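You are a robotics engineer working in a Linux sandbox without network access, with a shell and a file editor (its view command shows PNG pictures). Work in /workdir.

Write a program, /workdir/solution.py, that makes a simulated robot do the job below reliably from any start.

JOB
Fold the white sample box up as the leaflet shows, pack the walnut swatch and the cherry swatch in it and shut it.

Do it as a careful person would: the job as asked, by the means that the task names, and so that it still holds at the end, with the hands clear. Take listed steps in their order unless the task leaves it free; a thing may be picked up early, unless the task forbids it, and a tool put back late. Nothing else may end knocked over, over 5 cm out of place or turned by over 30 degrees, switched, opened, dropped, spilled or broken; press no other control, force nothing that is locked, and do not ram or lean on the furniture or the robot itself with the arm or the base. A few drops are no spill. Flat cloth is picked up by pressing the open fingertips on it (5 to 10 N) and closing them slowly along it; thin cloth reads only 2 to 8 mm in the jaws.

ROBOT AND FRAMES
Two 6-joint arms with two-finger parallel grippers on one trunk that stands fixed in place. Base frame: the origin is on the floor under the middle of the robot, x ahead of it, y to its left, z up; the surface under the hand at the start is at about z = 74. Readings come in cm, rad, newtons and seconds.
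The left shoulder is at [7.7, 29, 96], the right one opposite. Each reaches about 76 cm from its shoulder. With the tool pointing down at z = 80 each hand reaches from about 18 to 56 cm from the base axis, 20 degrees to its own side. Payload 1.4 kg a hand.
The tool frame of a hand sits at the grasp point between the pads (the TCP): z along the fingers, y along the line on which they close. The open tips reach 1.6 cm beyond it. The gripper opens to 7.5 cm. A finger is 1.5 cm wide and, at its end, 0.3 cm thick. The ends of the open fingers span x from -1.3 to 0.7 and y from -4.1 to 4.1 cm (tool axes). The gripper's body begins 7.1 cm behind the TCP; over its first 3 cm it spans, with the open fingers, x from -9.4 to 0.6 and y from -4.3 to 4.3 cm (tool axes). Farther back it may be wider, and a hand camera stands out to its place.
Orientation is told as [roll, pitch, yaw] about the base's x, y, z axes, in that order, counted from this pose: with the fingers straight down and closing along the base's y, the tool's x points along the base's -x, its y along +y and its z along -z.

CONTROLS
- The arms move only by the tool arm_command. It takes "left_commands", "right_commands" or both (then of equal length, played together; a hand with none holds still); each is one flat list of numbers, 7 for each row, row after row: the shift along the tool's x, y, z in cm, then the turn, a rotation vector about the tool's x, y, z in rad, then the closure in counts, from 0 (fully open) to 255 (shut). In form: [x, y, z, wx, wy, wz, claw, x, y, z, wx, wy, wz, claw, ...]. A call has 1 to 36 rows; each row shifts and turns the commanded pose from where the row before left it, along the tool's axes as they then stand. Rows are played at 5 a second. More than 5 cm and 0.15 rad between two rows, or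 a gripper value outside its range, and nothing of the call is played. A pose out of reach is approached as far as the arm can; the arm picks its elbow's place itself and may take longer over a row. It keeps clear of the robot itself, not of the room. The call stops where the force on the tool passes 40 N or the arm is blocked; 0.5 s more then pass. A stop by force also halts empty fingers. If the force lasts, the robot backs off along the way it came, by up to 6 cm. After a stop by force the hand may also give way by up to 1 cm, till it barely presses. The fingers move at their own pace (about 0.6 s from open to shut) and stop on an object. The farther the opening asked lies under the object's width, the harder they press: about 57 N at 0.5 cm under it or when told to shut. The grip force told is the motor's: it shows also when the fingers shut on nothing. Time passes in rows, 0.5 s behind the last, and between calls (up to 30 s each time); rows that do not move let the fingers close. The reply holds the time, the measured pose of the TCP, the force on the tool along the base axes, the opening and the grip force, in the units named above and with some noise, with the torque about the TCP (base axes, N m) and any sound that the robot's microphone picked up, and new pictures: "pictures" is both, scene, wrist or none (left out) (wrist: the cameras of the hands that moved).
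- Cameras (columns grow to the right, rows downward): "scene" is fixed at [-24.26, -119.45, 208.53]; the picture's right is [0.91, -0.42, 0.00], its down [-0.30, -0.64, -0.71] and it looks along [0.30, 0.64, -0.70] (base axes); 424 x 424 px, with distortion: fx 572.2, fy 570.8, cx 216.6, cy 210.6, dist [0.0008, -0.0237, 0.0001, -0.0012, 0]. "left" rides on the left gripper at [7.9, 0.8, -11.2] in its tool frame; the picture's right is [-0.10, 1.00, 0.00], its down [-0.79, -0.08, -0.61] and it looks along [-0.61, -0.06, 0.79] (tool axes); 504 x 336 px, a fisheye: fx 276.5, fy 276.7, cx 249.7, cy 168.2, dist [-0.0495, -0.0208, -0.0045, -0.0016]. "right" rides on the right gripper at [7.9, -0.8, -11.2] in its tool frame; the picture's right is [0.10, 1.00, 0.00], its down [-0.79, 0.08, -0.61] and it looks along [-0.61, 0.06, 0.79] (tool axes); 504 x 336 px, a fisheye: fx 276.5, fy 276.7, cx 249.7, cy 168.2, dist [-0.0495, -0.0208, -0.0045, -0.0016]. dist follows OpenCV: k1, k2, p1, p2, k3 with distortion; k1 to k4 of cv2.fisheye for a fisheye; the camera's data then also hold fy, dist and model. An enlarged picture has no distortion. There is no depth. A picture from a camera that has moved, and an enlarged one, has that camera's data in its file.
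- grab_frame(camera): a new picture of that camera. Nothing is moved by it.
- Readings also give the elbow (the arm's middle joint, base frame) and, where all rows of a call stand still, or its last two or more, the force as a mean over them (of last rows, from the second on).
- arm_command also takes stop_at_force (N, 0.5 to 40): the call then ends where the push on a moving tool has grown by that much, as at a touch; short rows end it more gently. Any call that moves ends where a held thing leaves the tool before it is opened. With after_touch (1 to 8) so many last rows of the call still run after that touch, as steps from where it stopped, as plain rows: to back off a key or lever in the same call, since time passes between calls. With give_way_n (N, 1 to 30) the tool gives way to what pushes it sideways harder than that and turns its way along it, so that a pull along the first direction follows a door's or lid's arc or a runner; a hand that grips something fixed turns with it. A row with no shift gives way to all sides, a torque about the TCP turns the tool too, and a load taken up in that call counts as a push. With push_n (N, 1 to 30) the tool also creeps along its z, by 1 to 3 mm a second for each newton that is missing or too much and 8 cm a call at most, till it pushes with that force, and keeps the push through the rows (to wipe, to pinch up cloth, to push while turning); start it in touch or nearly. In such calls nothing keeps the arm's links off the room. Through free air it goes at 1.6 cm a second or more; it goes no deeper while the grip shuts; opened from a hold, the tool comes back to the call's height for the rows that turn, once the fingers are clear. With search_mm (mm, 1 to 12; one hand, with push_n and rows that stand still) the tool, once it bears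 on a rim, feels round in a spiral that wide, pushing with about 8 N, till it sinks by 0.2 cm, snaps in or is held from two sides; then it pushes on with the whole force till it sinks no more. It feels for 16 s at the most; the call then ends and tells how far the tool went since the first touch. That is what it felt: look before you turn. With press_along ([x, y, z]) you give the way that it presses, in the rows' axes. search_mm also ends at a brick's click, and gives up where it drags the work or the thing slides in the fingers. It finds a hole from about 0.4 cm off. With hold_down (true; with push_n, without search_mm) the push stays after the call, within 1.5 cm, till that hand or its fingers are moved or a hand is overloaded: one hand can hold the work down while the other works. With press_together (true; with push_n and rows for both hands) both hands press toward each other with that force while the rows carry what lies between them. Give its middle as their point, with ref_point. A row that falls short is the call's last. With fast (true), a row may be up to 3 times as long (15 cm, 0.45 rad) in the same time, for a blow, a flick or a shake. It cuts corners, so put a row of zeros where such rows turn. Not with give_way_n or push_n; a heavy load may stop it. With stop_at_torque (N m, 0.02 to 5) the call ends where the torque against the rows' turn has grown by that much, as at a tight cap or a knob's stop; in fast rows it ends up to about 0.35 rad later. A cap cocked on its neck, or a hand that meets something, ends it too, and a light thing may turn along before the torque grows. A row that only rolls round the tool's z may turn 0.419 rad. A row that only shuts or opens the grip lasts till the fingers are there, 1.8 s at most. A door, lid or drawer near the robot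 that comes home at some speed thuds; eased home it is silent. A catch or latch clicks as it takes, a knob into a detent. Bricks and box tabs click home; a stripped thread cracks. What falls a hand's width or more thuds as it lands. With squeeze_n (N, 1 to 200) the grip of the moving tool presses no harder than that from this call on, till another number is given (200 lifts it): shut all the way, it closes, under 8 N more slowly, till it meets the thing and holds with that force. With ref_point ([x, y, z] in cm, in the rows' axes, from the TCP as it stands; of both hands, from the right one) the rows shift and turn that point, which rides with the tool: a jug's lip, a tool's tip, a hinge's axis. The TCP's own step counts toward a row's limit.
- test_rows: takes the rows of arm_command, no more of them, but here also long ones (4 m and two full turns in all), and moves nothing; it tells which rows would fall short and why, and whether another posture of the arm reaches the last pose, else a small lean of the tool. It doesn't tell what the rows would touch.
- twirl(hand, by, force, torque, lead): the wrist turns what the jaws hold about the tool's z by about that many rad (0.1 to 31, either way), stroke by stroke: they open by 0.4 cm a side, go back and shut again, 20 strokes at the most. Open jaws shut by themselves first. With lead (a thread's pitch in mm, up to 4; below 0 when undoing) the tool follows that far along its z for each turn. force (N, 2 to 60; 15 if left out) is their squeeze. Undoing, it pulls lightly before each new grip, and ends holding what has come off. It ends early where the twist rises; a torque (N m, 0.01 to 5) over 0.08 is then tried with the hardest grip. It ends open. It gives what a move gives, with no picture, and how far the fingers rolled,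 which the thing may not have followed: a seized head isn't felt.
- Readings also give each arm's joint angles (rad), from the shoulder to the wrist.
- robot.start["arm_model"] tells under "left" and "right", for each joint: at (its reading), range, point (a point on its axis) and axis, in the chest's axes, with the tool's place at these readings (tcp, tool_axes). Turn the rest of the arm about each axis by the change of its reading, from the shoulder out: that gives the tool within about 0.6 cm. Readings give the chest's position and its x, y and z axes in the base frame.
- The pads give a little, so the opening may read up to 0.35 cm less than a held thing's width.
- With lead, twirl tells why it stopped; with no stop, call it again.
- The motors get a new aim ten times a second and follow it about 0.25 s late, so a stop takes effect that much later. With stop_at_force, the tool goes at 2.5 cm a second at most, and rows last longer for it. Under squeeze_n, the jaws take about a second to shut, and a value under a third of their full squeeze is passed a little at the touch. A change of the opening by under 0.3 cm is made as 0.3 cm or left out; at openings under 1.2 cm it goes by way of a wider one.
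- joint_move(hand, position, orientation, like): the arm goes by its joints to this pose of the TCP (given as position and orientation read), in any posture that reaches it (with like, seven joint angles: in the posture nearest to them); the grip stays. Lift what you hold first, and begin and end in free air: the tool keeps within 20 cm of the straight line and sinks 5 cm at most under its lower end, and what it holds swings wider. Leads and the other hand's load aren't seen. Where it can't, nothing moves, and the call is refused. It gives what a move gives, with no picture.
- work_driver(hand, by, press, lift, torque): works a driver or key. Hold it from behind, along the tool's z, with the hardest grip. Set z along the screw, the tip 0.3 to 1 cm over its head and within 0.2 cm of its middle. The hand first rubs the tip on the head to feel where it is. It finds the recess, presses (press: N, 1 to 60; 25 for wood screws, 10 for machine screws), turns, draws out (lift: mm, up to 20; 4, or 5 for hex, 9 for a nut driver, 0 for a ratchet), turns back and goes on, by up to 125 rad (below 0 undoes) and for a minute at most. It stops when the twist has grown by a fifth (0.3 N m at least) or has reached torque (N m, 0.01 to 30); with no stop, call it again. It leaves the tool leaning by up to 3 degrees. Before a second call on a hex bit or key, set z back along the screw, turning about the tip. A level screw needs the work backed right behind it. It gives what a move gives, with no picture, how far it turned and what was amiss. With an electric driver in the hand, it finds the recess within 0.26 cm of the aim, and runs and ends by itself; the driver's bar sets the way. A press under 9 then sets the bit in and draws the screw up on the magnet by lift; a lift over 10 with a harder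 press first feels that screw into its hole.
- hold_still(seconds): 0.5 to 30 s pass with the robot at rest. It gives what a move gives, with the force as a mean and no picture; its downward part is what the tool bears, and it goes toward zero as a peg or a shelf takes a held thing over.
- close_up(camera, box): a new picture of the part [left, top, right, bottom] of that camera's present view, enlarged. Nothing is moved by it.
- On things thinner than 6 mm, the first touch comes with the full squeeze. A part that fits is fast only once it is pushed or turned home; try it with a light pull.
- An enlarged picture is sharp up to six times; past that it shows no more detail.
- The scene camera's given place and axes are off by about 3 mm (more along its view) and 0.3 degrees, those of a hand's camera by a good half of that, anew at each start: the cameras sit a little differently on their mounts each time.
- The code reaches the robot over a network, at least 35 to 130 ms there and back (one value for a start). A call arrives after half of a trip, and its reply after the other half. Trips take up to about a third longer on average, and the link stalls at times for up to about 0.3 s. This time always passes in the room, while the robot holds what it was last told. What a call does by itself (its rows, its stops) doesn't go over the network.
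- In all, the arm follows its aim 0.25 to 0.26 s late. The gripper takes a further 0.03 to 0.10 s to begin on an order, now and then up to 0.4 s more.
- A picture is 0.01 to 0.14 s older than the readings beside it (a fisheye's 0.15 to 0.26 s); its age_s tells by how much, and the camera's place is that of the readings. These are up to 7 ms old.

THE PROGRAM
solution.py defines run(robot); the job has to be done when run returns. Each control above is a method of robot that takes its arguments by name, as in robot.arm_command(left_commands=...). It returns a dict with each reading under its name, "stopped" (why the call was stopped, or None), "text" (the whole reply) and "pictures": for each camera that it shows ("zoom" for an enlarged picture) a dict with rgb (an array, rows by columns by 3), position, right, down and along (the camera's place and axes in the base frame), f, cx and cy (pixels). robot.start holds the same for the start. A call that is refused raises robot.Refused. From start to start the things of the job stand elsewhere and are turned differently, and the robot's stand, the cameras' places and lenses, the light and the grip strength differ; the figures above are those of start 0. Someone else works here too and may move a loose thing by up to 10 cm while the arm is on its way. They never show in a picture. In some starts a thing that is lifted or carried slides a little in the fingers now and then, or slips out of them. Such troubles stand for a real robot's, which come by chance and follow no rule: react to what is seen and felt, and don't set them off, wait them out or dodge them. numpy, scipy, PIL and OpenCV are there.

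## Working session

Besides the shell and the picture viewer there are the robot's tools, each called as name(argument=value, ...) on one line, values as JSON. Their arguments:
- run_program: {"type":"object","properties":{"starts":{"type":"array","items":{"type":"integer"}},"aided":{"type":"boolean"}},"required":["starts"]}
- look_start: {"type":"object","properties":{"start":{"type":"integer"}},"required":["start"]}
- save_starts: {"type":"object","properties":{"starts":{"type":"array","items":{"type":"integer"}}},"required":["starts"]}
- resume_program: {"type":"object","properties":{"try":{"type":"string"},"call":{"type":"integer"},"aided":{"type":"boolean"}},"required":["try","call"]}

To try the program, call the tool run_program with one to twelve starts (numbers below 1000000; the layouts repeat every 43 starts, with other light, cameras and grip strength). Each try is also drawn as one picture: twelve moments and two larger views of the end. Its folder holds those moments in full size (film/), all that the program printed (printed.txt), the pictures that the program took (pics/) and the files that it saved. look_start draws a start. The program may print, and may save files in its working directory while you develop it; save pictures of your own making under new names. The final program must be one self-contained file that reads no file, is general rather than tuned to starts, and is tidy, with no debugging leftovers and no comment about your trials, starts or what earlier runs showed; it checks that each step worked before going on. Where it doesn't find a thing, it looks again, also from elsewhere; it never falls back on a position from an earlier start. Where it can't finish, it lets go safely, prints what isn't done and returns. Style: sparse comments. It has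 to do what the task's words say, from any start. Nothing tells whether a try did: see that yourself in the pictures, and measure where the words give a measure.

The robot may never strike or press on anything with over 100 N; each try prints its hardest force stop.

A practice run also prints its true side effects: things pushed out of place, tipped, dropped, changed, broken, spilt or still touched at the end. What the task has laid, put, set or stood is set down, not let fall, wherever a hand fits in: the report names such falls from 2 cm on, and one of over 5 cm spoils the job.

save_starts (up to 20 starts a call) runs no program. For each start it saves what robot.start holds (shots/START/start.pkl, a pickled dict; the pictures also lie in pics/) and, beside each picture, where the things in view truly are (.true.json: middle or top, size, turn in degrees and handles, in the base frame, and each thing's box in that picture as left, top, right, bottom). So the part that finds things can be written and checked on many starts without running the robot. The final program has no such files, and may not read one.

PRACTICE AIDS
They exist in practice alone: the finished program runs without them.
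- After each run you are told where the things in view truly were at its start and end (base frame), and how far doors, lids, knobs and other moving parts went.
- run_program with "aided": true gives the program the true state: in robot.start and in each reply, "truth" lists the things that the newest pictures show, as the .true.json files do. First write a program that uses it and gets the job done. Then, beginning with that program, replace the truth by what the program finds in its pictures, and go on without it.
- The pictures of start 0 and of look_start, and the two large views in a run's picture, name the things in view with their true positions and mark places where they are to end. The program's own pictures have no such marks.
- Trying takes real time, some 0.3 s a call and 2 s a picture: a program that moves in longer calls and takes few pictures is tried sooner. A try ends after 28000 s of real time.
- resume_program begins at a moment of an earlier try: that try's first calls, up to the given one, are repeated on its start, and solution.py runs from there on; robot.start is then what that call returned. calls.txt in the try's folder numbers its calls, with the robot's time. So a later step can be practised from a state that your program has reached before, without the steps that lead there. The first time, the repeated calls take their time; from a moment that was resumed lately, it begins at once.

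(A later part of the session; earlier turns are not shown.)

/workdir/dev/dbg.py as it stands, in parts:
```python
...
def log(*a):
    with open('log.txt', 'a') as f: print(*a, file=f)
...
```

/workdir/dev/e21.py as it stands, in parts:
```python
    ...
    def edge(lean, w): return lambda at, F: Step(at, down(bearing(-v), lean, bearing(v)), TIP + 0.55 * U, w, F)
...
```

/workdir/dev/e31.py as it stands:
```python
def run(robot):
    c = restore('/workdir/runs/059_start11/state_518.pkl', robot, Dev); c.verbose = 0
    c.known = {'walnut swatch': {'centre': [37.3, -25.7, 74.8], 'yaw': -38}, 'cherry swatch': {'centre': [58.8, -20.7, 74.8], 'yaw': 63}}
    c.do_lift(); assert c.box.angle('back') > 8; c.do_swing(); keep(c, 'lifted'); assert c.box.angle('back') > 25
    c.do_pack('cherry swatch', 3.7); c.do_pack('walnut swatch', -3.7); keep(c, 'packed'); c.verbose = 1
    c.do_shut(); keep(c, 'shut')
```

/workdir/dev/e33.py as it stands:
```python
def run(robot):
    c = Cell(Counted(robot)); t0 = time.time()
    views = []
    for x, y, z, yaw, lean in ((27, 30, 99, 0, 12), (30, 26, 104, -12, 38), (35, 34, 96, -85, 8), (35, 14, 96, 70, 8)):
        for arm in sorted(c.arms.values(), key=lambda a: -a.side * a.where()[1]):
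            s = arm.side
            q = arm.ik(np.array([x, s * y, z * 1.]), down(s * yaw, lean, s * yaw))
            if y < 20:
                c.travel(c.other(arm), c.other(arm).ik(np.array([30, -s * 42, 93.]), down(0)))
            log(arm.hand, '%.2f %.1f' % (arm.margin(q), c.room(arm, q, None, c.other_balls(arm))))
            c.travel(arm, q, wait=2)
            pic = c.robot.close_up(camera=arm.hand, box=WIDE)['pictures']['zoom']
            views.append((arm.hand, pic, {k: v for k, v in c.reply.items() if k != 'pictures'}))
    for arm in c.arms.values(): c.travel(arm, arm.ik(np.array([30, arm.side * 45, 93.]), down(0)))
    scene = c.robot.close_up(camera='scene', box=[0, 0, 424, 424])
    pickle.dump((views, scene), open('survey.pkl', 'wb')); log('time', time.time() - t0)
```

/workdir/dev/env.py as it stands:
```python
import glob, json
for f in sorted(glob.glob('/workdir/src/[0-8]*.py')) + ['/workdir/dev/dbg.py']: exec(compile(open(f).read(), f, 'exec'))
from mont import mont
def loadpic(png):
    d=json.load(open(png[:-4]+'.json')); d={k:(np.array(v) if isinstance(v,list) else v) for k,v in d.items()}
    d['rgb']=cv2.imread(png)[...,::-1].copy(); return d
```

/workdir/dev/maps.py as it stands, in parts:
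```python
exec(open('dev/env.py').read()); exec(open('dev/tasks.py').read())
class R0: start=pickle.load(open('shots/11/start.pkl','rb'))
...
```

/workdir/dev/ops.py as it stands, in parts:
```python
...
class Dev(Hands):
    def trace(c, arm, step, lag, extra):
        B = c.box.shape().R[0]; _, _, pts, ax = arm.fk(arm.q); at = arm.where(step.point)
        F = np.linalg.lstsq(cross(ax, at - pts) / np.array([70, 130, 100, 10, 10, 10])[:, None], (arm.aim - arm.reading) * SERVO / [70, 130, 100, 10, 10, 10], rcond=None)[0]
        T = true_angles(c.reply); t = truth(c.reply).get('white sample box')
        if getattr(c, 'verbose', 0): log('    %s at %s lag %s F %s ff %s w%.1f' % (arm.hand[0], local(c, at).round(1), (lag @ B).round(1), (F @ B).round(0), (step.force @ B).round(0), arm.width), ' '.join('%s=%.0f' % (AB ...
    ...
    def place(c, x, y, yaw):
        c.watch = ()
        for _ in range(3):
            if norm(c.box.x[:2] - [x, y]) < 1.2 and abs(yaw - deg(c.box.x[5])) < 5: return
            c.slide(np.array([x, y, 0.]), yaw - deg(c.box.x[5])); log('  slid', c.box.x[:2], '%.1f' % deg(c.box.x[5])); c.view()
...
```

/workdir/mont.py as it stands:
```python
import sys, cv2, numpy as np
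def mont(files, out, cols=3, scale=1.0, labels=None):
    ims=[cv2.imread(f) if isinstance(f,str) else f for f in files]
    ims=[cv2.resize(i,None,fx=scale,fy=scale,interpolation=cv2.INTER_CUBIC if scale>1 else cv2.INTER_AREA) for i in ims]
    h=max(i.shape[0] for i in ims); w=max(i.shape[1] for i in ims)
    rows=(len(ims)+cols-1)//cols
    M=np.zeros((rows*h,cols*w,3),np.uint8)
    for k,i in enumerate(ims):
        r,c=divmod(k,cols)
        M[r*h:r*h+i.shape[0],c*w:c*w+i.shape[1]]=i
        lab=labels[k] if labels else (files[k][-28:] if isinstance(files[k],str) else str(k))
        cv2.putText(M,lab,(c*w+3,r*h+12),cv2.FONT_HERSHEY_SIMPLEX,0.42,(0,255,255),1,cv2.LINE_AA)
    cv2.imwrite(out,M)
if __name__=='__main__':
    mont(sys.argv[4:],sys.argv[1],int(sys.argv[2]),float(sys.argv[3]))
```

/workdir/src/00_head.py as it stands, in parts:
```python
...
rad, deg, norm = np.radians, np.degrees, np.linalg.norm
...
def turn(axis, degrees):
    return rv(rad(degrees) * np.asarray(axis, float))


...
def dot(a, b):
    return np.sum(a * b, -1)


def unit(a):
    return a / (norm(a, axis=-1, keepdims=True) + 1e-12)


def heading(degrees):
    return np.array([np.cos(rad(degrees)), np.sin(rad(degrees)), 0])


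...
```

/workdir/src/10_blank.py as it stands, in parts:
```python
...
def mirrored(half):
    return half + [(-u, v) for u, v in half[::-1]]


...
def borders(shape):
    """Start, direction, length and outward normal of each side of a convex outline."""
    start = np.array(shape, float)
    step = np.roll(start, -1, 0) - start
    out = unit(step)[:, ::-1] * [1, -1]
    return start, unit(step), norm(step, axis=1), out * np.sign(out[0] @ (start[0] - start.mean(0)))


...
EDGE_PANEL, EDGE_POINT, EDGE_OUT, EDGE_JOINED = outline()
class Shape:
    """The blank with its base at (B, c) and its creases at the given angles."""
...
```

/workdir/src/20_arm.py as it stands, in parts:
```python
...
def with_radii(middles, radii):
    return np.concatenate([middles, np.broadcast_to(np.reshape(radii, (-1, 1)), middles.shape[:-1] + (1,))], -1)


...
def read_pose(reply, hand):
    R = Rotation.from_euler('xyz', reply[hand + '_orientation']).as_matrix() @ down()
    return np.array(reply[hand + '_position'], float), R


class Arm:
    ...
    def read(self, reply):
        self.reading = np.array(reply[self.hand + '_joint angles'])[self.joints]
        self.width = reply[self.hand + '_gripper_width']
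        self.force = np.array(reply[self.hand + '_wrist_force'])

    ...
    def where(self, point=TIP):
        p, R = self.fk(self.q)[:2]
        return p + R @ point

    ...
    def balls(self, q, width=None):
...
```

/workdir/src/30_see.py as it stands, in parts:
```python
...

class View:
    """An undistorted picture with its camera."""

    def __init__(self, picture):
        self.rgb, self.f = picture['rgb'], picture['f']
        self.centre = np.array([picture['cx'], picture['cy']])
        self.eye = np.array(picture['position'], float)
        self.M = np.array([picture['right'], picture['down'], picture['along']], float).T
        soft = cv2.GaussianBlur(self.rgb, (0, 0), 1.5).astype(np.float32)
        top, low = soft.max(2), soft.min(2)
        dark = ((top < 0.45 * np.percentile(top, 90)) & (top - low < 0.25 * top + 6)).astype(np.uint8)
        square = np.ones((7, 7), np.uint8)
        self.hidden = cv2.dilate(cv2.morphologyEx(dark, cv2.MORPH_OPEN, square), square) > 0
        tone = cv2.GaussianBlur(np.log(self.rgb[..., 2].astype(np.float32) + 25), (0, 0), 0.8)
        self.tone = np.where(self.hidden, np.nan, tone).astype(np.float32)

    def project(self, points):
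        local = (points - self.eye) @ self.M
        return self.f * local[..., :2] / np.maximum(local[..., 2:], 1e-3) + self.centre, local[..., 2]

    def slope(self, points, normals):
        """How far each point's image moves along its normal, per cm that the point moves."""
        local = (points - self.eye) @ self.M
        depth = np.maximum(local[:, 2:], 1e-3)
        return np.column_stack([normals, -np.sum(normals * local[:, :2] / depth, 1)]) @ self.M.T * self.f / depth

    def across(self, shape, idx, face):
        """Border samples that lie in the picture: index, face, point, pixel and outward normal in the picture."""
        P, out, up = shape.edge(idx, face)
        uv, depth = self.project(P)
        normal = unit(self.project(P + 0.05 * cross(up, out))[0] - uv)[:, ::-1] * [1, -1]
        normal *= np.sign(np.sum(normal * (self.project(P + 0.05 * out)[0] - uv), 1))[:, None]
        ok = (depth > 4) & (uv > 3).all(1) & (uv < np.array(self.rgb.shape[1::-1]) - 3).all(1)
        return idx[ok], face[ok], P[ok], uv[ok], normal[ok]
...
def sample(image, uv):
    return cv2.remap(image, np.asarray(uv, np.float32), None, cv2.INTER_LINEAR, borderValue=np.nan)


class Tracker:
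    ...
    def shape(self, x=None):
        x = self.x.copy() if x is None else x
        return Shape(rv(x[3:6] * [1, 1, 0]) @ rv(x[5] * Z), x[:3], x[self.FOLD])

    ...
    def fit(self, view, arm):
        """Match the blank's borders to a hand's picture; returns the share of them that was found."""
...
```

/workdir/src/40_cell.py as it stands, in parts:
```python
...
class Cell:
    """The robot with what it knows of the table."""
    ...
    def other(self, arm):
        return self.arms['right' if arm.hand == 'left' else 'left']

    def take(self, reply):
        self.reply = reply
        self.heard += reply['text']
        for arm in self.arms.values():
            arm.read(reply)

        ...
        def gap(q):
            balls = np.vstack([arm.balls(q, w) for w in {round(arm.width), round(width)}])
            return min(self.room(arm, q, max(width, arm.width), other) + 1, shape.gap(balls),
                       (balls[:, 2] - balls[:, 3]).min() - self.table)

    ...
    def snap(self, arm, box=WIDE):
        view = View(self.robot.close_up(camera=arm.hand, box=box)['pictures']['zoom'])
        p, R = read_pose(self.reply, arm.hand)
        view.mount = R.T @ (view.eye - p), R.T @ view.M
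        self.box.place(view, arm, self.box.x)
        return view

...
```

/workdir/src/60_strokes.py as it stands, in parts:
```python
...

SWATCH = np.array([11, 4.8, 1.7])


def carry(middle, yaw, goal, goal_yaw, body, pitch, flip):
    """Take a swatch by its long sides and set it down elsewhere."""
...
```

View /workdir/view/sv14.png

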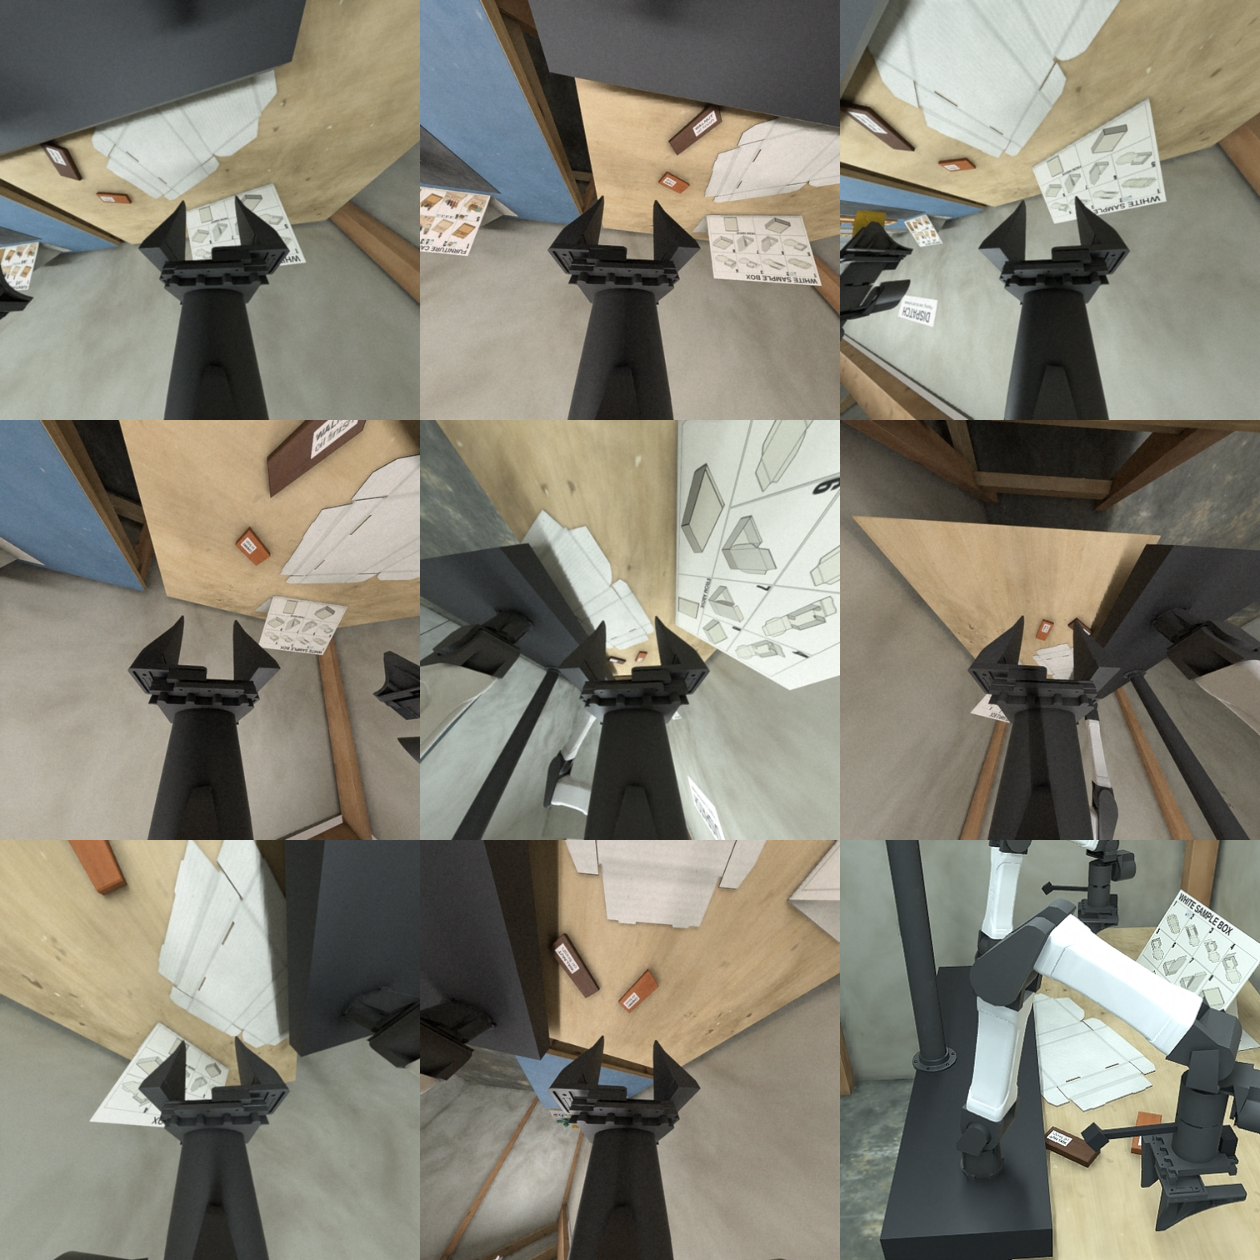

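```bash
cd /workdir; python3 - <<'E'
exec(open('dev/env.py').read())
ims=[]
for s in range(40):
    st_=pickle.load(open(f'shots/{s}/start.pkl','rb'))
    im=cv2.resize(st_['pictures']['scene']['rgb'],(212,212),interpolation=cv2.INTER_AREA).copy()
    cv2.putText(im,str(s),(4,16),0,0.6,(255,255,0),2)
    ims.append(im)
    d=json.load(open(glob.glob(f'shots/{s}/pics/*scene.true.json')[0])); d=d if isinstance(d,list) else d['things']
    T={t['name']:t for t in d}
    f=lambda n: '(%5.1f %5.1f %4.0f)'%(*T[n]['centre'][:2],T[n]['yaw']) if n in T else '(       --       )'
    print('%2d'%s,f('white sample box'),f('walnut swatch'),f('cherry swatch'),f('leaflet'),np.round(st_['pictures']['scene']['position']).astype(int), np.round(st_['left_position']).astype(int), np.round(st_['right_position']).astype(int))
cv2.imwrite('view/all.png',np.vstack([np.hstack(ims[i:i+8]) for i in range(0,40,8)])[...,::-1])
E
```

```text
 0 ( 34.1  13.0  -25) ( 20.2 -18.3  130) ( 42.5 -18.0   57) (       --       ) [ -24 -119  209] [31 12 95] [ 33 -52  95]
 1 ( 37.0  28.5   27) ( 22.5 -15.4  -48) ( 24.0   6.8  144) (       --       ) [ -22 -150  227] [37 33 95] [27 -1 95]
 2 ( 41.0  10.6  -29) ( 33.8 -26.5 -171) ( 37.3 -14.4  152) (       --       ) [  4  71 139] [32 11 95] [ 24 -49  97]
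 3 ( 51.2   5.1    7) ( 36.1 -19.3 -137) ( 49.6 -21.4  -44) (       --       ) [ 35 -72 156] [ 28  44 101] [ 24 -48 101]
 4 ( 31.6   4.3   -8) ( 24.8 -22.7  -11) ( 57.7 -10.7 -110) (       --       ) [  6   3 177] [27  5 95] [ 37 -19  95]
 5 ( 35.5  24.1   38) ( 24.6 -10.4   90) ( 38.0 -14.0 -125) (       --       ) [ 14  80 156] [ 29  27 100] [27 -2 95]
 6 ( 43.7  19.5  -18) ( 47.2 -23.7   53) ( 58.4 -10.0  140) (       --       ) [ 14  88 190] [31 11 95] [ 33 -52  95]
 7 ( 40.9   9.3  -18) ( 34.1 -21.2   62) ( 57.4 -14.9  -67) (       --       ) [-34  44 187] [32  9 95] [ 32 -53  95]
 8 ( 37.5  -1.7   -7) ( 33.0 -30.0 -140) ( 59.9 -26.9  103) (       --       ) [ 15  15 179] [30 40 95] [ 31 -24  99]
 9 ( 45.2  -1.7  -30) ( 41.2 -34.0  160) ( 59.5 -25.9 -142) (       --       ) [ 27  58 150] [27  5 95] [ 36 -31  95]
10 ( 34.1   3.8   -5) ( 30.0 -24.7  166) ( 59.6 -24.0 -180) (       --       ) [ -2  71 139] [27  3 95] [ 38 -24  95]
11 ( 41.9  12.7   -3) ( 37.3 -25.7  -38) ( 58.8 -20.7   63) (       --       ) [ 23  73 155] [31 12 99] [ 32 -54  95]
12 ( 28.2   6.1   -6) ( 35.7 -20.2   55) ( 48.6 -20.9  146) (       --       ) [ 21  77 142] [27  5 95] [ 33 -21  95]
13 ( 34.1  25.3   -2) ( 32.4  -2.4   87) ( 45.3  -9.1  -22) (       --       ) [-11 -40 163] [37 30 95] [ 31 -39  95]
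14 ( 26.1  15.4   25) ( 21.5 -15.6  142) ( 37.2 -13.2 -108) ( 58.2  34.7  -78) [ 13 -95 152] [31 11 98] [ 25 -10 102]
15 ( 48.0  12.0   -7) ( 45.1 -23.4  -33) ( 59.5 -16.1 -135) (       --       ) [ 22 -59 165] [33 52 95] [ 26 -47 100]
16 ( 37.8   3.7   -4) ( 24.0 -32.3 -159) ( 40.2 -25.6   27) (       --       ) [  7   3 181] [31 39 95] [ 26 -29  95]
17 ( 36.6  11.7   -7) ( 25.5 -19.9  129) ( 40.2 -22.7 -127) (       --       ) [  4  80 140] [ 26  10 101] [ 30 -14 101]
18 ( 31.9  13.8   14) ( 25.3 -18.1  115) ( 42.0 -12.3  100) (       --       ) [ -4  90 183] [31 12 95] [ 30 -15  98]
19 ( 29.9   6.6  -17) ( 27.5 -27.6 -122) ( 41.2 -18.2  -37) (       --       ) [ -2  -2 210] [26  6 98] [ 32 -23  99]
20 ( 38.3  18.9   -5) ( 44.1 -10.6  -78) ( 66.3  -7.0 -146) (       --       ) [ 18  78 149] [ 29  17 102] [ 29 -42 100]
21 ( 29.7  14.4    2) ( 32.4 -13.7 -158) ( 37.9 -30.8  -14) (       --       ) [ 16 -20 177] [30 15 98] [ 30 -14  99]
22 ( 36.8  -1.0   18) ( 23.0 -27.2   59) ( 48.7 -23.7 -160) (       --       ) [ 15  71 140] [27  2 98] [ 33 -29  95]
23 ( 37.5  17.0   -4) ( 37.0 -12.4 -171) ( 52.6 -22.3 -125) (       --       ) [  0  93 182] [35 18 95] [32 -8 95]
24 ( 47.5  10.1    7) ( 35.2 -13.5  155) ( 48.3 -21.7  -46) (       --       ) [  9 -48 168] [33 52 95] [ 26 -47  99]
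25 ( 24.9   4.5    5) ( 36.2 -29.2 -106) ( 43.8 -12.2 -179) (       --       ) [  2  -1 149] [32  7 95] [ 32 -22  98]
26 ( 35.9   7.7  -29) ( 28.6 -21.7  -48) ( 54.3 -19.5 -127) (       --       ) [ 20 -58 168] [32 11 95] [ 25 -48 102]
27 ( 29.7  16.5   10) ( 22.4  -9.9 -105) ( 45.6 -15.8  173) (       --       ) [  9  74 158] [ 32  23 102] [ 29 -43  99]
28 ( 38.7  23.4   -4) ( 33.5  -9.3    2) ( 51.7  -3.8  -17) (       --       ) [  7  87 140] [ 33  30 100] [ 30 -40  97]
29 ( 37.2  10.2    1) ( 20.8 -15.3  103) ( 40.7 -21.4  104) (       --       ) [ 13  82 142] [31 11 95] [ 36 -16  95]
30 ( 43.8  14.3   28) ( 25.6  -6.0  -90) ( 56.0 -15.7 -175) (       --       ) [ 29  79 147] [35 18 95] [ 34 -51  95]
31 ( 32.4  11.9    3) ( 55.0   4.5 -140) ( 51.4 -15.3    4) (       --       ) [ 15  64 164] [36 16 95] [ 28 -44  97]
32 ( 40.4  19.4   13) ( 50.1  -8.0  -12) ( 38.3 -18.1  -31) (       --       ) [  9  82 143] [38 24 95] [ 36 -48  95]
33 ( 32.5  15.1   22) ( 23.0 -21.7  -92) ( 41.5 -17.4  -95) (       --       ) [  35 -106  156] [32 11 98] [ 35 -17  95]
34 ( 34.4  25.6   15) ( 28.4  -8.8  -98) ( 42.8   0.8   88) (       --       ) [-13 -30 169] [ 29  26 103] [ 31 -38  95]
35 ( 45.8  12.5   16) ( 38.7 -31.5  -40) ( 56.3 -24.6   47) (       --       ) [  8  73 145] [ 25  11 102] [ 31 -54  95]
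36 ( 32.3   5.4  -10) ( 20.7 -32.6   53) ( 33.8 -27.1  125) (       --       ) [ -5 -76 187] [27  5 99] [ 37 -35  95]
37 ( 49.1  18.3   25) ( 32.6  -6.7 -136) ( 51.3 -16.6  117) (       --       ) [  3 -48 171] [30 15 98] [ 36 -49  95]
38 ( 28.4  12.0  -16) ( 23.8  -9.5  -25) ( 37.6 -14.1  -27) ( 59.6   9.4  -81) [ -3   8 172] [36 16 95] [ 32 -10  95]
39 ( 40.8  13.3   10) ( 41.8 -13.7   11) ( 59.0 -26.9  176) (       --       ) [ 26  75 152] [36 16 95] [ 33 -52  95]
```

View /workdir/view/all.png

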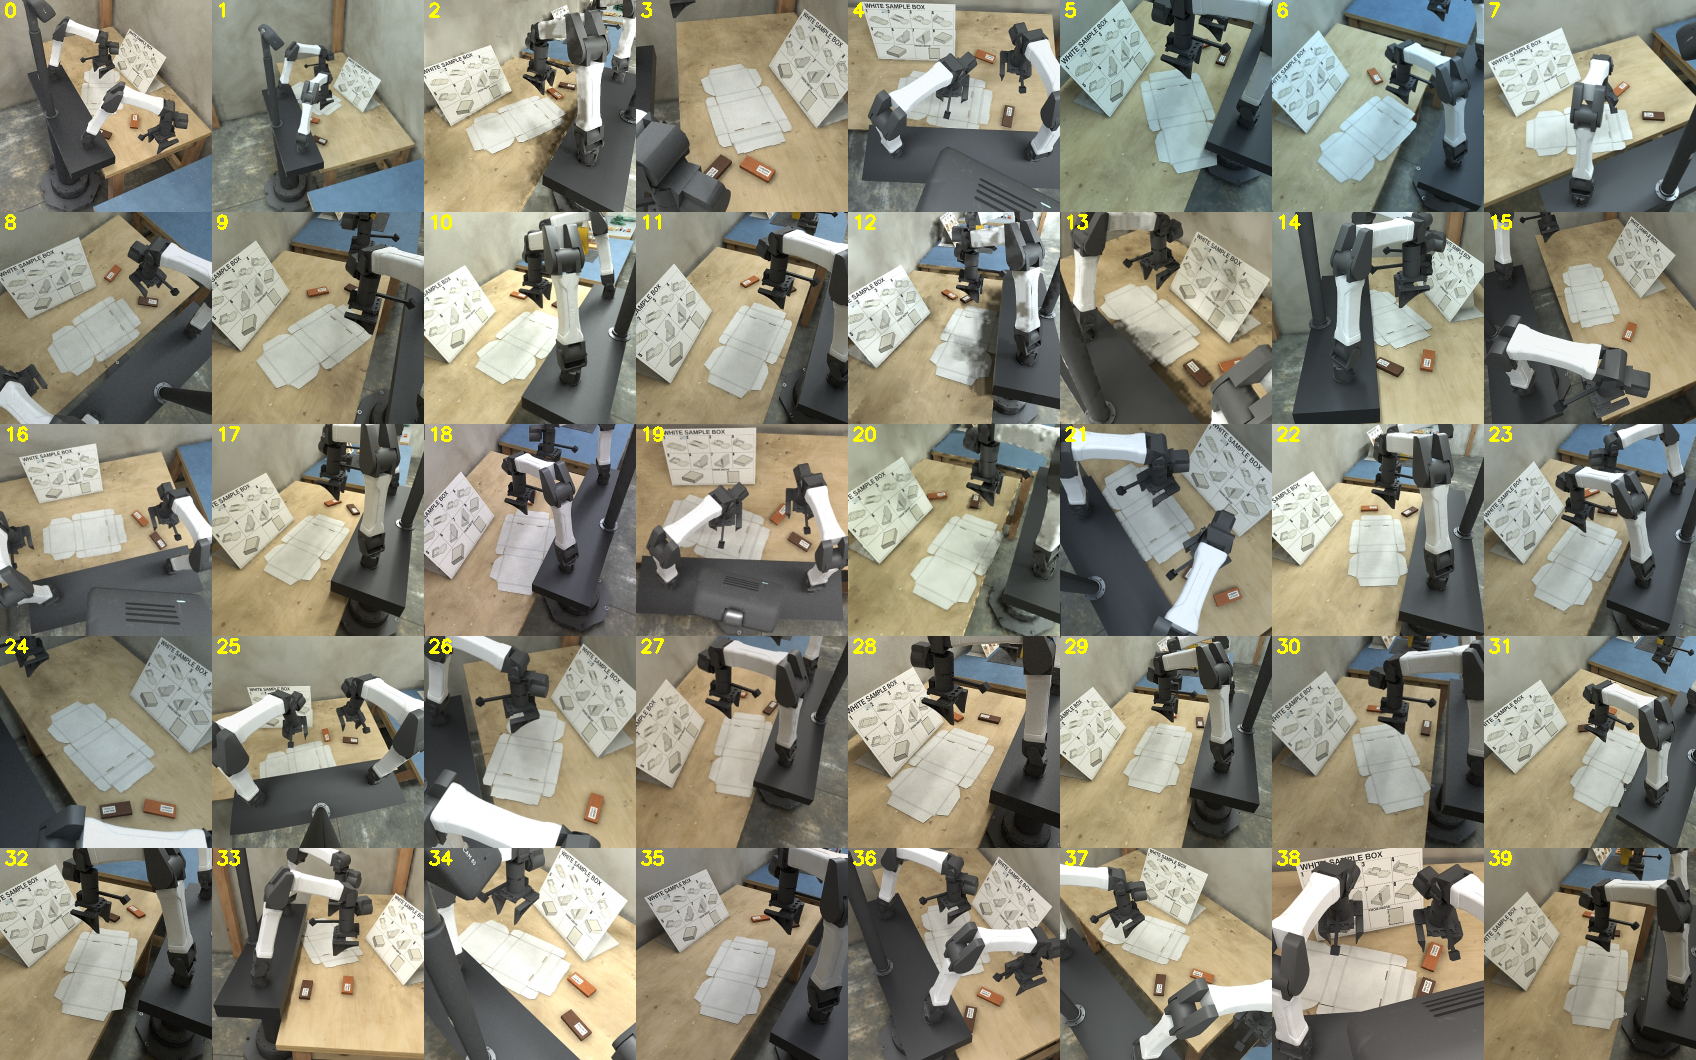

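```bash
cd /workdir; ls runs/063_start14 runs/063_start14/pics; python3 - <<'E'
exec(open('dev/env.py').read())
for s in range(40):
    got={}
    for f in glob.glob(f'shots/{s}/pics/*.true.json'):
        d=json.load(open(f)); d=d if isinstance(d,list) else d['things']
        for t in d:
            if 'box' not in t['name'] and 'swatch' not in t['name']: got[t['name']]=(t['centre'],t['size'],t['yaw'])
    if got: print(s,got)
E
```

```text
runs/063_start14:
calls.txt
film
film.png
log.txt
pics
printed.txt
solution.py
survey.pkl

runs/063_start14/pics:
000_left.json
000_left.png
000_right.json
000_right.png
000_scene.json
000_scene.png
002_zoom.json
002_zoom.png
004_zoom.json
004_zoom.png
007_zoom.json
007_zoom.png
009_zoom.json
009_zoom.png
012_zoom.json
012_zoom.png
014_zoom.json
014_zoom.png
019_zoom.json
019_zoom.png
023_zoom.json
023_zoom.png
026_zoom.json
026_zoom.png
14 {'leaflet': ([58.2, 34.7, 87.3], [42.0, 19.3, 26.5], -78.0)}
38 {'leaflet': ([59.6, 9.4, 87.3], [42.0, 19.3, 26.5], -81.0)}
```

View /workdir/view/sv38.png

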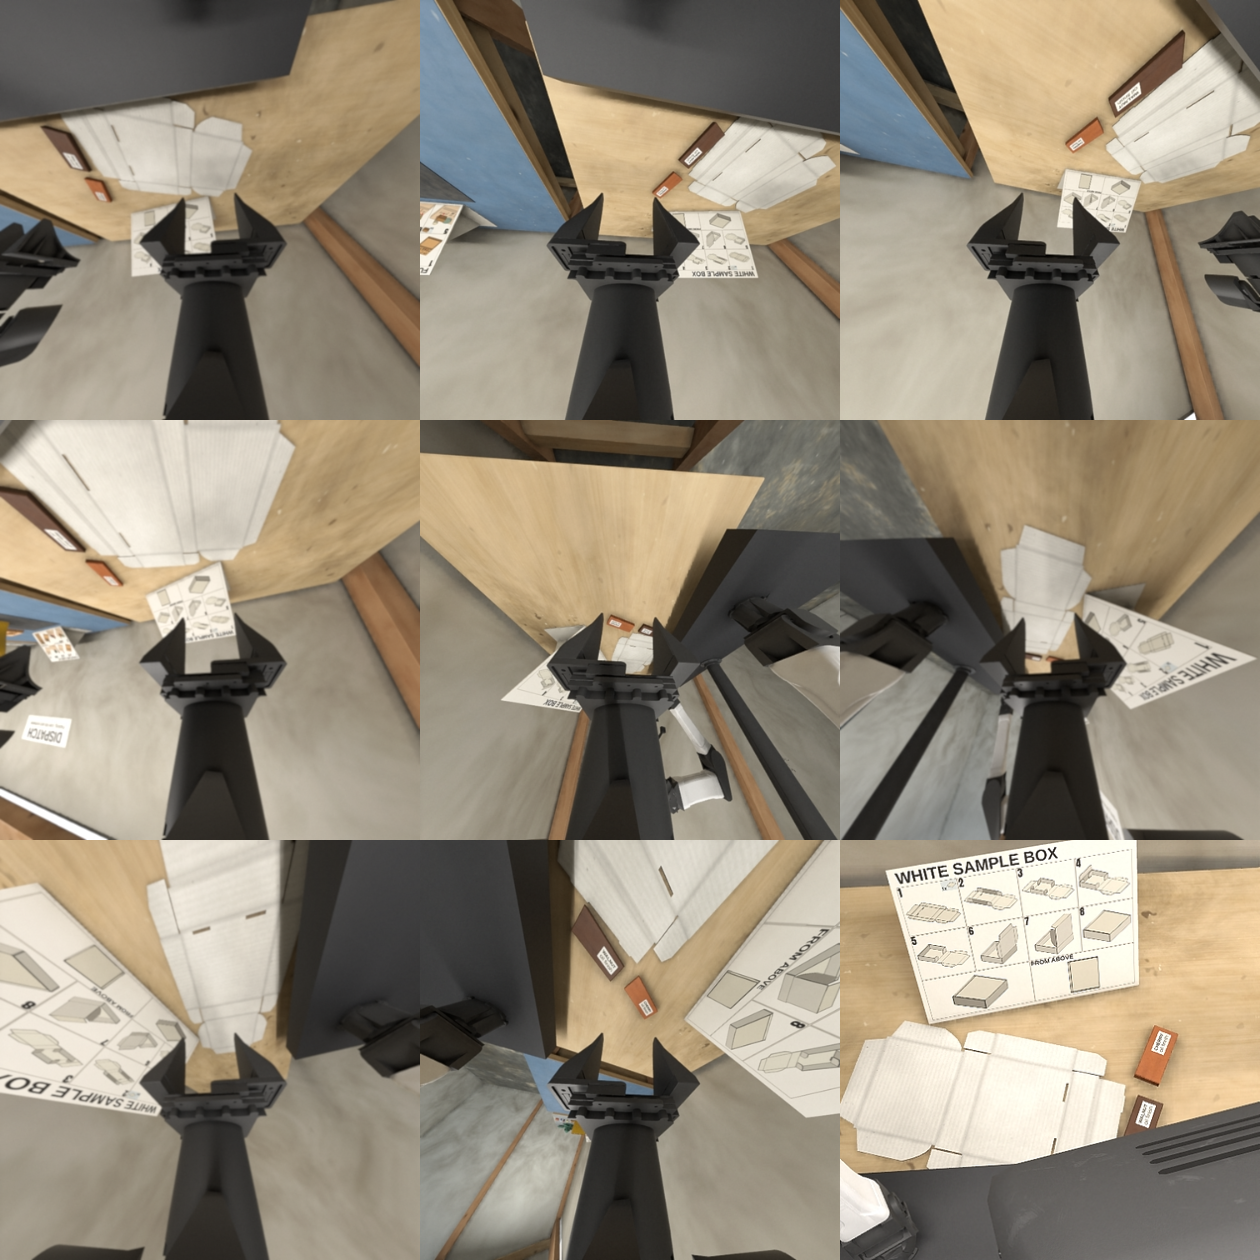

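```bash
cd /workdir; cp -r src old/src_v3; cp dev/ops.py dev/tasks.py old/src_v3/; python3 - <<'E'
s=open('src/30_see.py').read()
old=s[s.index('class View:'):s.index('    def project(self')]
new='''class View:
    """An undistorted picture with its camera; what the robot itself hides is blanked out."""

    def __init__(self, picture, balls):
        self.rgb, self.f = picture['rgb'], picture['f']
        self.centre = np.array([picture['cx'], picture['cy']])
        self.eye = np.array(picture['position'], float)
        self.M = np.array([picture['right'], picture['down'], picture['along']], float).T
        soft = cv2.GaussianBlur(self.rgb, (0, 0), 1.5).astype(np.float32)
        top, low = soft.max(2), soft.min(2)
        dark = ((top < 0.45 * np.percentile(top, 90)) & (top - low < 0.25 * top + 6)).astype(np.uint8)
        square = np.ones((7, 7), np.uint8)
        hidden = cv2.dilate(cv2.morphologyEx(dark, cv2.MORPH_OPEN, square), square) > 0
        rays = unit(np.dstack([*(np.indices(dark.shape)[::-1] - self.centre[:, None, None]), np.full(dark.shape, self.f)]))
        for *middle, radius in balls:
            local = (middle - self.eye) @ self.M
            hidden |= rays @ local > np.sqrt(max(local @ local - radius ** 2, 0))
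        self.log = cv2.GaussianBlur(np.log(self.rgb.astype(np.float32) + 25), (0, 0), 0.8)
        self.log[hidden] = np.nan
        self.tone = self.log[..., 2].copy()

    def colours(self, points):
        """Log colours at an array of points of two dimensions."""
        return sample(self.log, np.clip(self.project(points)[0], -9, 9999))

'''
s=s.replace(old,new)
s=s.replace('''    return cv2.remap(image, np.asarray(uv, np.float32), None, cv2.INTER_LINEAR, borderValue=np.nan)
''','''    return cv2.remap(image, np.asarray(uv, np.float32), None, cv2.INTER_LINEAR, borderValue=[np.nan] * 4)
''')
open('src/30_see.py','w').write(s)
open('src/35_find.py','w').write('''# Finding things

SWATCH = np.array([11, 4.8, 1.7])
LEAFLET = np.array([42, 29.7, 63.3])  # width, height and slope in degrees


def paler(step):
    return np.minimum(step[..., 2], step[..., 2] - step[..., 0])


def redder(step):
    return np.minimum(-0.5 * step[..., 1], 1.5 * (step[..., 0] - step[..., 1]))


def search(views, rim, contrast, pose, reach, swing, finest=0.2):
    """The pose (x, y, yaw) near a given one at which a thing's rim stands out best, and how much it does.

    rim(view, pose) gives points of the rim and their outward directions, about the thing's upright axis.
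    """
    step, merit = np.clip(reach / 8, finest, 1.2), 0
    while step >= finest:
        ticks = step * np.arange(-np.ceil(reach / step), np.ceil(reach / step) + 1)
        grid = np.stack(np.meshgrid(pose[0] + ticks, pose[1] + ticks, [0]), -1).reshape(-1, 1, 3)
        rims = [(view, *(a[::1 + int(len(a) * step / 60)] for a in rim(view, pose))) for view in views]
        notch = deg(step / max(norm(points[:, :2], axis=1).max(initial=1) for _, points, _ in rims)) * 1.4
        yaws = pose[2] + notch * np.arange(-np.ceil(swing / notch), np.ceil(swing / notch) + 1)
        total, count = np.zeros((2, len(yaws), len(grid)))
        for (i, yaw), (view, points, out) in product(enumerate(yaws), rims):
            if len(points):
                inner, outer = (view.colours(grid + (points + side * (0.2 + 0.7 * step) * out) @ turn(Z, yaw).T)
                                for side in (-1, 1))
                value = np.clip(contrast(inner - outer) / 0.15, -1, 1)
                total[i] += np.nansum(value, 1)
                count[i] += np.where(np.isnan(value), 0.3, 1).sum(1)
        i, j = np.unravel_index(np.argmax(total / (count + 1)), total.shape)
        pose, merit = np.array([*grid[j, 0, :2], yaws[i]]), total[i, j] / (count[i, j] + 1)
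        reach, swing, step = 1.3 * step, 1.3 * notch, step / 2.5
    return pose, merit


def oblong(length, width):
    rows = [(start + f * size * way, out) for start, way, size, out in
            zip(*borders(mirrored([(length / 2, -width / 2), (length / 2, width / 2)])))
            for f in (np.arange(int(size)) + 0.5) / int(size)]
    return np.pad(np.array(rows), ((0, 0), (0, 0), (0, 1))).swapaxes(0, 1)


def swatch_rim(floor, rough=False):
    """A block shows its lower border towards the eye and its upper border away from it."""
    points, out = oblong(*SWATCH[:2])

    def rim(view, pose):
        eye = (view.eye - [*pose[:2], 0]) @ turn(Z, pose[2])
        return points + np.outer(floor + SWATCH[2] * np.where(rough, 0.5, dot(eye - points, out) < 0), Z), out
    return rim


def box_rim(shape):
    def rim(view, pose):
        R = turn(Z, pose[2])
        upright = Shape(np.eye(3), shape.t[0] * Z, shape.angles)
        return upright.edge(*upright.seen((view.eye - [*pose[:2], 0]) @ R))[:2]
    return rim


def leaflet_rim(table):
    """The lower part of the leaflet, about the middle of its foot; it leans back along x."""
    points, out = oblong(*LEAFLET[1::-1])
    points = points + LEAFLET[1] / 2 * U
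    low, R = points[:, 0] < 8, turn(V, -LEAFLET[2])
    return lambda view, pose: (points[low] @ R.T + table * Z, out[low] @ R.T)


def table_outline(views, shape):
    """The convex hull of what has the colour of the table around the blank."""
    grid = np.stack(np.meshgrid(np.arange(5., 90), np.arange(-75., 76), [shape.t[0, 2]]), -1)[:, :, 0]
    points, out, _ = shape.edge(np.flatnonzero(~EDGE_JOINED), 0)
    votes = np.zeros(grid.shape[:2])
    for view in views:
        beside = view.colours((points + 1.5 * out)[None])[0]
        beside = beside[np.isfinite(beside[:, 0])]
        if len(beside) > 40:
            wood, seen = (np.log(np.exp(c) - 20) for c in (np.median(beside, 0), view.colours(grid)))
            red, green, blue = np.moveaxis(seen - wood, -1, 0)
            alike = (np.abs(red - blue) < 0.4 * (wood[0] - wood[2])) & (np.abs(red - green) < 0.1) & (green > -0.7)
            votes += np.where(np.isnan(red), 0, alike - 0.6) / norm(grid - view.eye, axis=2) ** 3
    wood = votes > 0
    wood |= shape.gap(with_radii(grid[:, :, None], 0)) < 2
    _, parts = cv2.connectedComponents(cv2.morphologyEx(wood.astype(np.uint8), cv2.MORPH_OPEN, np.ones((7, 7))))
    middle = parts[np.unravel_index(norm(grid - shape.t[0], axis=2).argmin(), wood.shape)]
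    return borders(cv2.convexHull(grid[parts == middle][:, :2].astype(np.float32))[:, 0])


''')
s=open('src/60_strokes.py').read().replace("SWATCH = np.array([11, 4.8, 1.7])\n\n\n","");open('src/60_strokes.py','w').write(s)
s=open('src/40_cell.py').read().replace("box=box)['pictures']['zoom'])","box=box)['pictures']['zoom'], self.other(arm).balls(self.other(arm).q)[-11:])");open('src/40_cell.py','w').write(s)
E
cat > dev/p1.py <<'E'
exec(open('dev/env.py').read())
def truths(s):
    d=json.load(open(glob.glob(f'shots/{s}/pics/*scene.true.json')[0])); d=d if isinstance(d,list) else d['things']
    return {t['name']:t for t in d}
ims=[]
for s in (1,3,9,14,34,38):
    views,scene=pickle.load(open(f'runs/063_start{s}/survey.pkl','rb')); T=truths(s)
    class R0: start=pickle.load(open(f'shots/{s}/start.pkl','rb'))
    c=Cell(R0); VS=[]
    def pose_of(hand,rep):
        c.take(rep); a=c.arms[hand]; a.aim=a.reading; return a
    for hand,pic,rep in views:
        arm=pose_of(hand,rep); o=c.other(arm); o.aim=o.reading
        v=View(pic,o.balls(o.q)[-11:]); p,R=read_pose(rep,hand); v.mount=R.T@(v.eye-p),R.T@v.M; c.box.place(v,arm,c.box.x); VS.append((v,hand,rep))
    t=time.time(); use=[VS[i] for i in (2,3,6,7)]
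    pose,m=search([v for v,h,_ in use if h=='left'][:1],box_rim(c.box.shape()),paler,np.array([38,10,0.]),28,180,0.4)
    b=T['white sample box']; print(s,'blank',pose,'%.2f'%m,b['centre'][:2],b['yaw'],'%.1fs'%(time.time()-t))
    c.box.x[:2]=pose[:2]; c.box.x[5]=rad(pose[2])
    print('   ',['%s %.2f'%(h[0],c.box.fit(v,pose_of(h,rep))) for v,h,rep in sorted(use,key=lambda u:u[1])],c.box.x[:3],deg(c.box.x[5]).round(1))
    vs=[v for v,_,_ in use]; t=time.time()
    hull=table_outline(vs,c.box.shape())
    pose,m=search(vs,swatch_rim(74,True),redder,np.array([40,-12,0.]),36,90,0.4); print('    swatch',pose,'%.2f'%m,*search(vs,swatch_rim(74),redder,pose,2,15,0.1),[(T[n]['centre'][:2],T[n]['yaw']) for n in ('walnut swatch','cherry swatch')],'%.1fs'%(time.time()-t))
    t=time.time(); lp,m=search(vs,leaflet_rim(74),paler,np.array([*(c.box.x[:2]+[24,0]),0.]),26,60,0.4); print('    leaflet',lp,'%.2f'%m,'%.1fs'%(time.time()-t))
    grid=np.stack(np.meshgrid(np.arange(75,-75,-.4),np.arange(95,0,-.4),[74.]),-1)[:,:,0][...,[1,0,2]]
    L=np.array([v.colours(grid) for v in vs]); W=np.array([1/norm(grid-v.eye,axis=2)**6 for v in vs])[...,None]*np.isfinite(L)
    im=np.clip(np.exp(np.nansum(L*W,0)/(W.sum(0)+1e-30))-25,0,255).astype(np.uint8)[...,::-1].copy()
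    px=lambda p:(int((75-p[1])/.4),int((95-p[0])/.4))
    cv2.polylines(im,[np.array([px(p) for p in hull[0]])],True,(0,255,0),1)
    cv2.line(im,px(lp[:2]+21*heading(lp[2]+90)[:2]),px(lp[:2]-21*heading(lp[2]+90)[:2]),(255,0,0),1)
    ims.append(im)
cv2.imwrite('view/o.png',np.vstack([np.hstack(ims[:3]),np.hstack(ims[3:])]))
E
python3 - < dev/p1.py 2>&1 | grep -v Warn
```

```text
1 blank [38.   28.72 24.7 ] 0.76 [37.0, 28.5] 27.0 1.9s
    ['l 0.99', 'l 0.95', 'r 0.92', 'r 1.00'] [37.39 28.47 74.05] 27.5
    swatch [ 19.6  -11.52 -49.9 ] 0.36 [ 21.25 -13.92 -47.82] 0.3351126168225263 [([22.5, -15.4], -48.0), ([24.0, 6.8], 144.0)] 0.8s
    leaflet [61.39 22.95 13.57] 0.74 0.7s
3 blank [49.28  4.48  5.88] 0.57 [51.2, 5.1] 7.0 1.6s
    ['l 0.95', 'l 1.00', 'r 0.95', 'r 1.00'] [51.98  5.01 74.15] 7.0
    swatch [ 36.64 -19.44  43.25] 0.41 [ 36.64 -19.19  43.25] 0.4863198161125183 [([36.1, -19.3], -137.0), ([49.6, -21.4], -44.0)] 0.8s
    leaflet [72.86 12.21 11.76] 0.72 0.7s
9 blank [ 45.2   -2.72 -31.17] 0.58 [45.2, -1.7] -30.0 1.8s
    ['l 0.93', 'l 0.99', 'r 0.98', 'r 1.00'] [44.56 -2.04 74.05] -30.0
    swatch [ 57.52 -25.68  29.94] 0.40 [ 58.92 -26.23  38.26] 0.3661408904488081 [([41.2, -34.0], 160.0), ([59.5, -25.9], -142.0)] 0.7s
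    leaflet [75.04 -1.08 -3.62] 0.74 0.7s
14 blank [28.4  10.72 29.99] 0.46 [26.1, 15.4] 25.0 1.7s
    ['l 0.89', 'l 0.95', 'r 0.97', 'r 0.99'] [26.19 15.02 74.09] 26.0
    swatch [ 37.6  -14.16  73.19] 0.40 [ 37.7  -13.26  71.8 ] 0.534031028369011 [([21.5, -15.6], 142.0), ([37.2, -13.2], -108.0)] 1.1s
    leaflet [48.51 33.02 15.38] 0.73 0.7s
34 blank [38.96 25.6   7.06] 0.36 [34.4, 25.6] 15.0 1.9s
    ['l 1.00', 'l 0.95', 'r 0.95', 'r 0.98'] [33.96 25.97 74.04] 15.5
    swatch [28.   -8.88 83.17] 0.54 [28.1  -8.53 83.17] 0.5299352609017045 [([28.4, -8.8], -98.0), ([42.8, 0.8], 88.0)] 0.7s
    leaflet [ 59.16  25.97 -20.81] 0.33 0.7s
38 blank [ 27.92  10.48 -15.88] 0.70 [28.4, 12.0] -16.0 1.7s
    ['l 0.97', 'l 0.94', 'r 1.00', 'r 0.96'] [28.02 11.92 73.95] -16.8
    swatch [ 18.4   -7.2  -23.29] 0.41 [ 18.25  -7.05 -24.67] 0.4608065998290698 [([23.8, -9.5], -25.0), ([37.6, -14.1], -27.0)] 0.8s
    leaflet [50.1   7.6   9.05] 0.81 0.8s
```

View /workdir/view/o.png

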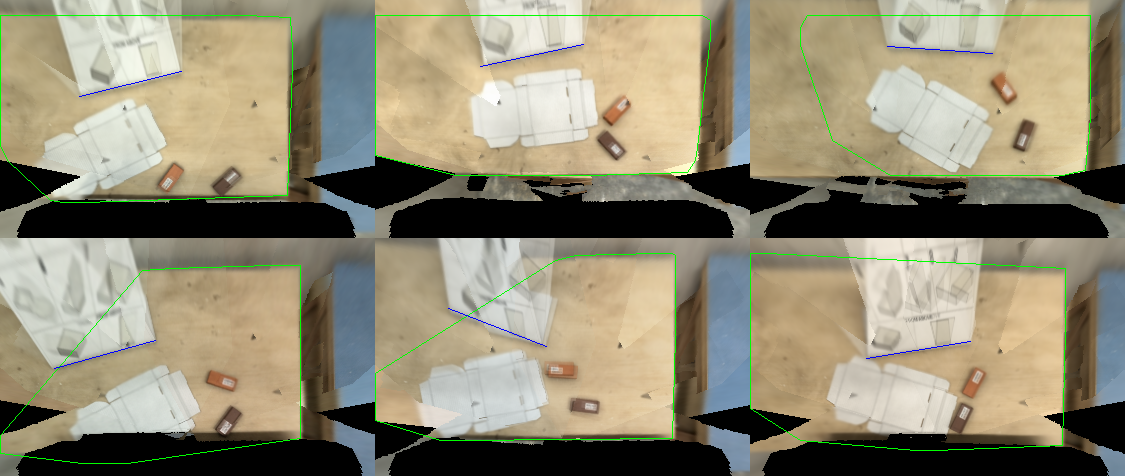

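```bash
cd /workdir; cat > dev/p2.py <<'E'
exec(open('dev/env.py').read())
def truths(s):
    d=json.load(open(glob.glob(f'shots/{s}/pics/*scene.true.json')[0])); d=d if isinstance(d,list) else d['things']
    return {t['name']:t for t in d}
rows=[];tiles=[]
for s in range(40):
    st_=pickle.load(open(f'shots/{s}/start.pkl','rb')); T=truths(s); v=View(st_['pictures']['scene'],[])
    for n in ('walnut swatch','cherry swatch'):
        t=T[n]; R=turn(Z,t['yaw']); c0=np.array([*t['centre'][:2],75.7])
        P=np.array([[a,b,0] for a in (-4.6,-4,4,4.6) for b in (-1.2,0,1.2)])@R.T+c0
        O=np.array([[a,b,-1.7] for a in (-9,0,9) for b in (-6,6)])@R.T+c0
        f=lambda X: np.nanmedian(sample(v.rgb.astype(np.float32),v.project(X)[0][None])[0],0)
        a,b=f(P),f(O); hid=np.isnan(v.colours(P[None])[0,:,0]).mean()
        if a[0]>a[2]*1.15 and b[0]>b[2]*1.1 and b[0]>a[0]*0.9: rows.append((n[0],s,*a,*b,hid))
for k in 'wc':
    r=np.array([x[1:] for x in rows if x[0]==k]); d=np.log(r[:,1:4]+25)-np.log(r[:,4:7]+25)
    print(k,len(r),'dG',np.percentile(d[:,1],[0,20,50,80,100]),'dR-dG',np.percentile(d[:,0]-d[:,1],[0,20,50,80,100]),'dR-dB',np.percentile(d[:,0]-d[:,2],[0,20,50,80,100]),'hidden',r[:,7].round(1))
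    print(r[:6])
ims=[]
for s in (1,3,9,14,34,38):
    views,scene=pickle.load(open(f'runs/063_start{s}/survey.pkl','rb'))
    for i in (2,3,6,7):
        v=View(views[i][1],[]); im=v.rgb.copy(); im[np.isnan(v.tone)]=(0,0,255)
        if views[i][0]=='right': ims.append(im[:330])
cv2.imwrite('view/o.png',cv2.resize(np.vstack([np.hstack(ims[i:i+4]) for i in (0,4,8)]),None,fx=.75,fy=.75,interpolation=cv2.INTER_AREA)[...,::-1])
E
python3 - < dev/p2.py 2>&1 | grep -v -i "Warn\|lambda"
```

```text
w 31 dG [-0.94 -0.71 -0.59 -0.49 -0.19] dR-dG [-0.15  0.05  0.11  0.12  0.19] dR-dB [-0.25 -0.04  0.04  0.09  0.27] hidden [0.1 0.5 0.  0.  0.  0.  0.  0.5 0.9 0.  0.2 0.  0.  0.  0.2 0.  0.9 0.7 0.  0.2 0.  0.  0.  0.5 0.5 0.  0.  0.5 0.  0.5 0.5]
[[  0.   157.03 144.2  132.36 208.22 178.68 136.14   0.08]
 [  1.    76.79  62.66  50.36 164.78 156.59 123.81   0.5 ]
 [  2.   102.67  77.17  59.05 170.37 157.55 130.16   0.  ]
 [  3.   101.21  91.96  87.14 161.07 123.33 104.33   0.  ]
 [  4.   102.8   84.94  74.57 184.21 169.66 135.17   0.  ]
 [  7.   104.58  85.75  71.86 201.25 193.3  155.8    0.  ]]
c 35 dG [-0.79 -0.43 -0.39 -0.34  0.01] dR-dG [0.04 0.21 0.28 0.29 0.3 ] dR-dB [-0.04  0.26  0.38  0.4   0.46] hidden [0.  0.  0.  0.  0.  0.3 0.  0.  0.3 0.  0.  0.  0.  0.  0.  0.2 1.  0.3 0.  0.  0.  0.5 0.  0.  0.  0.5 0.5 0.  0.  0.  0.3 0.  0.  0.  0.5]
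[[  0.   177.12 111.47  71.49 207.35 181.9  138.67   0.  ]
 [  1.   189.5  167.68 149.5  177.44 165.14 133.66   0.  ]
 [  2.   158.83 103.1   68.25 220.12 202.07 160.8    0.  ]
 [  3.   172.49 110.76  72.44 191.84 171.29 133.42   0.  ]
 [  4.   160.24 106.65  74.24 174.86 159.77 123.54   0.  ]
 [  7.   185.67 129.36  92.21 204.34 196.46 158.09   0.33]]
```

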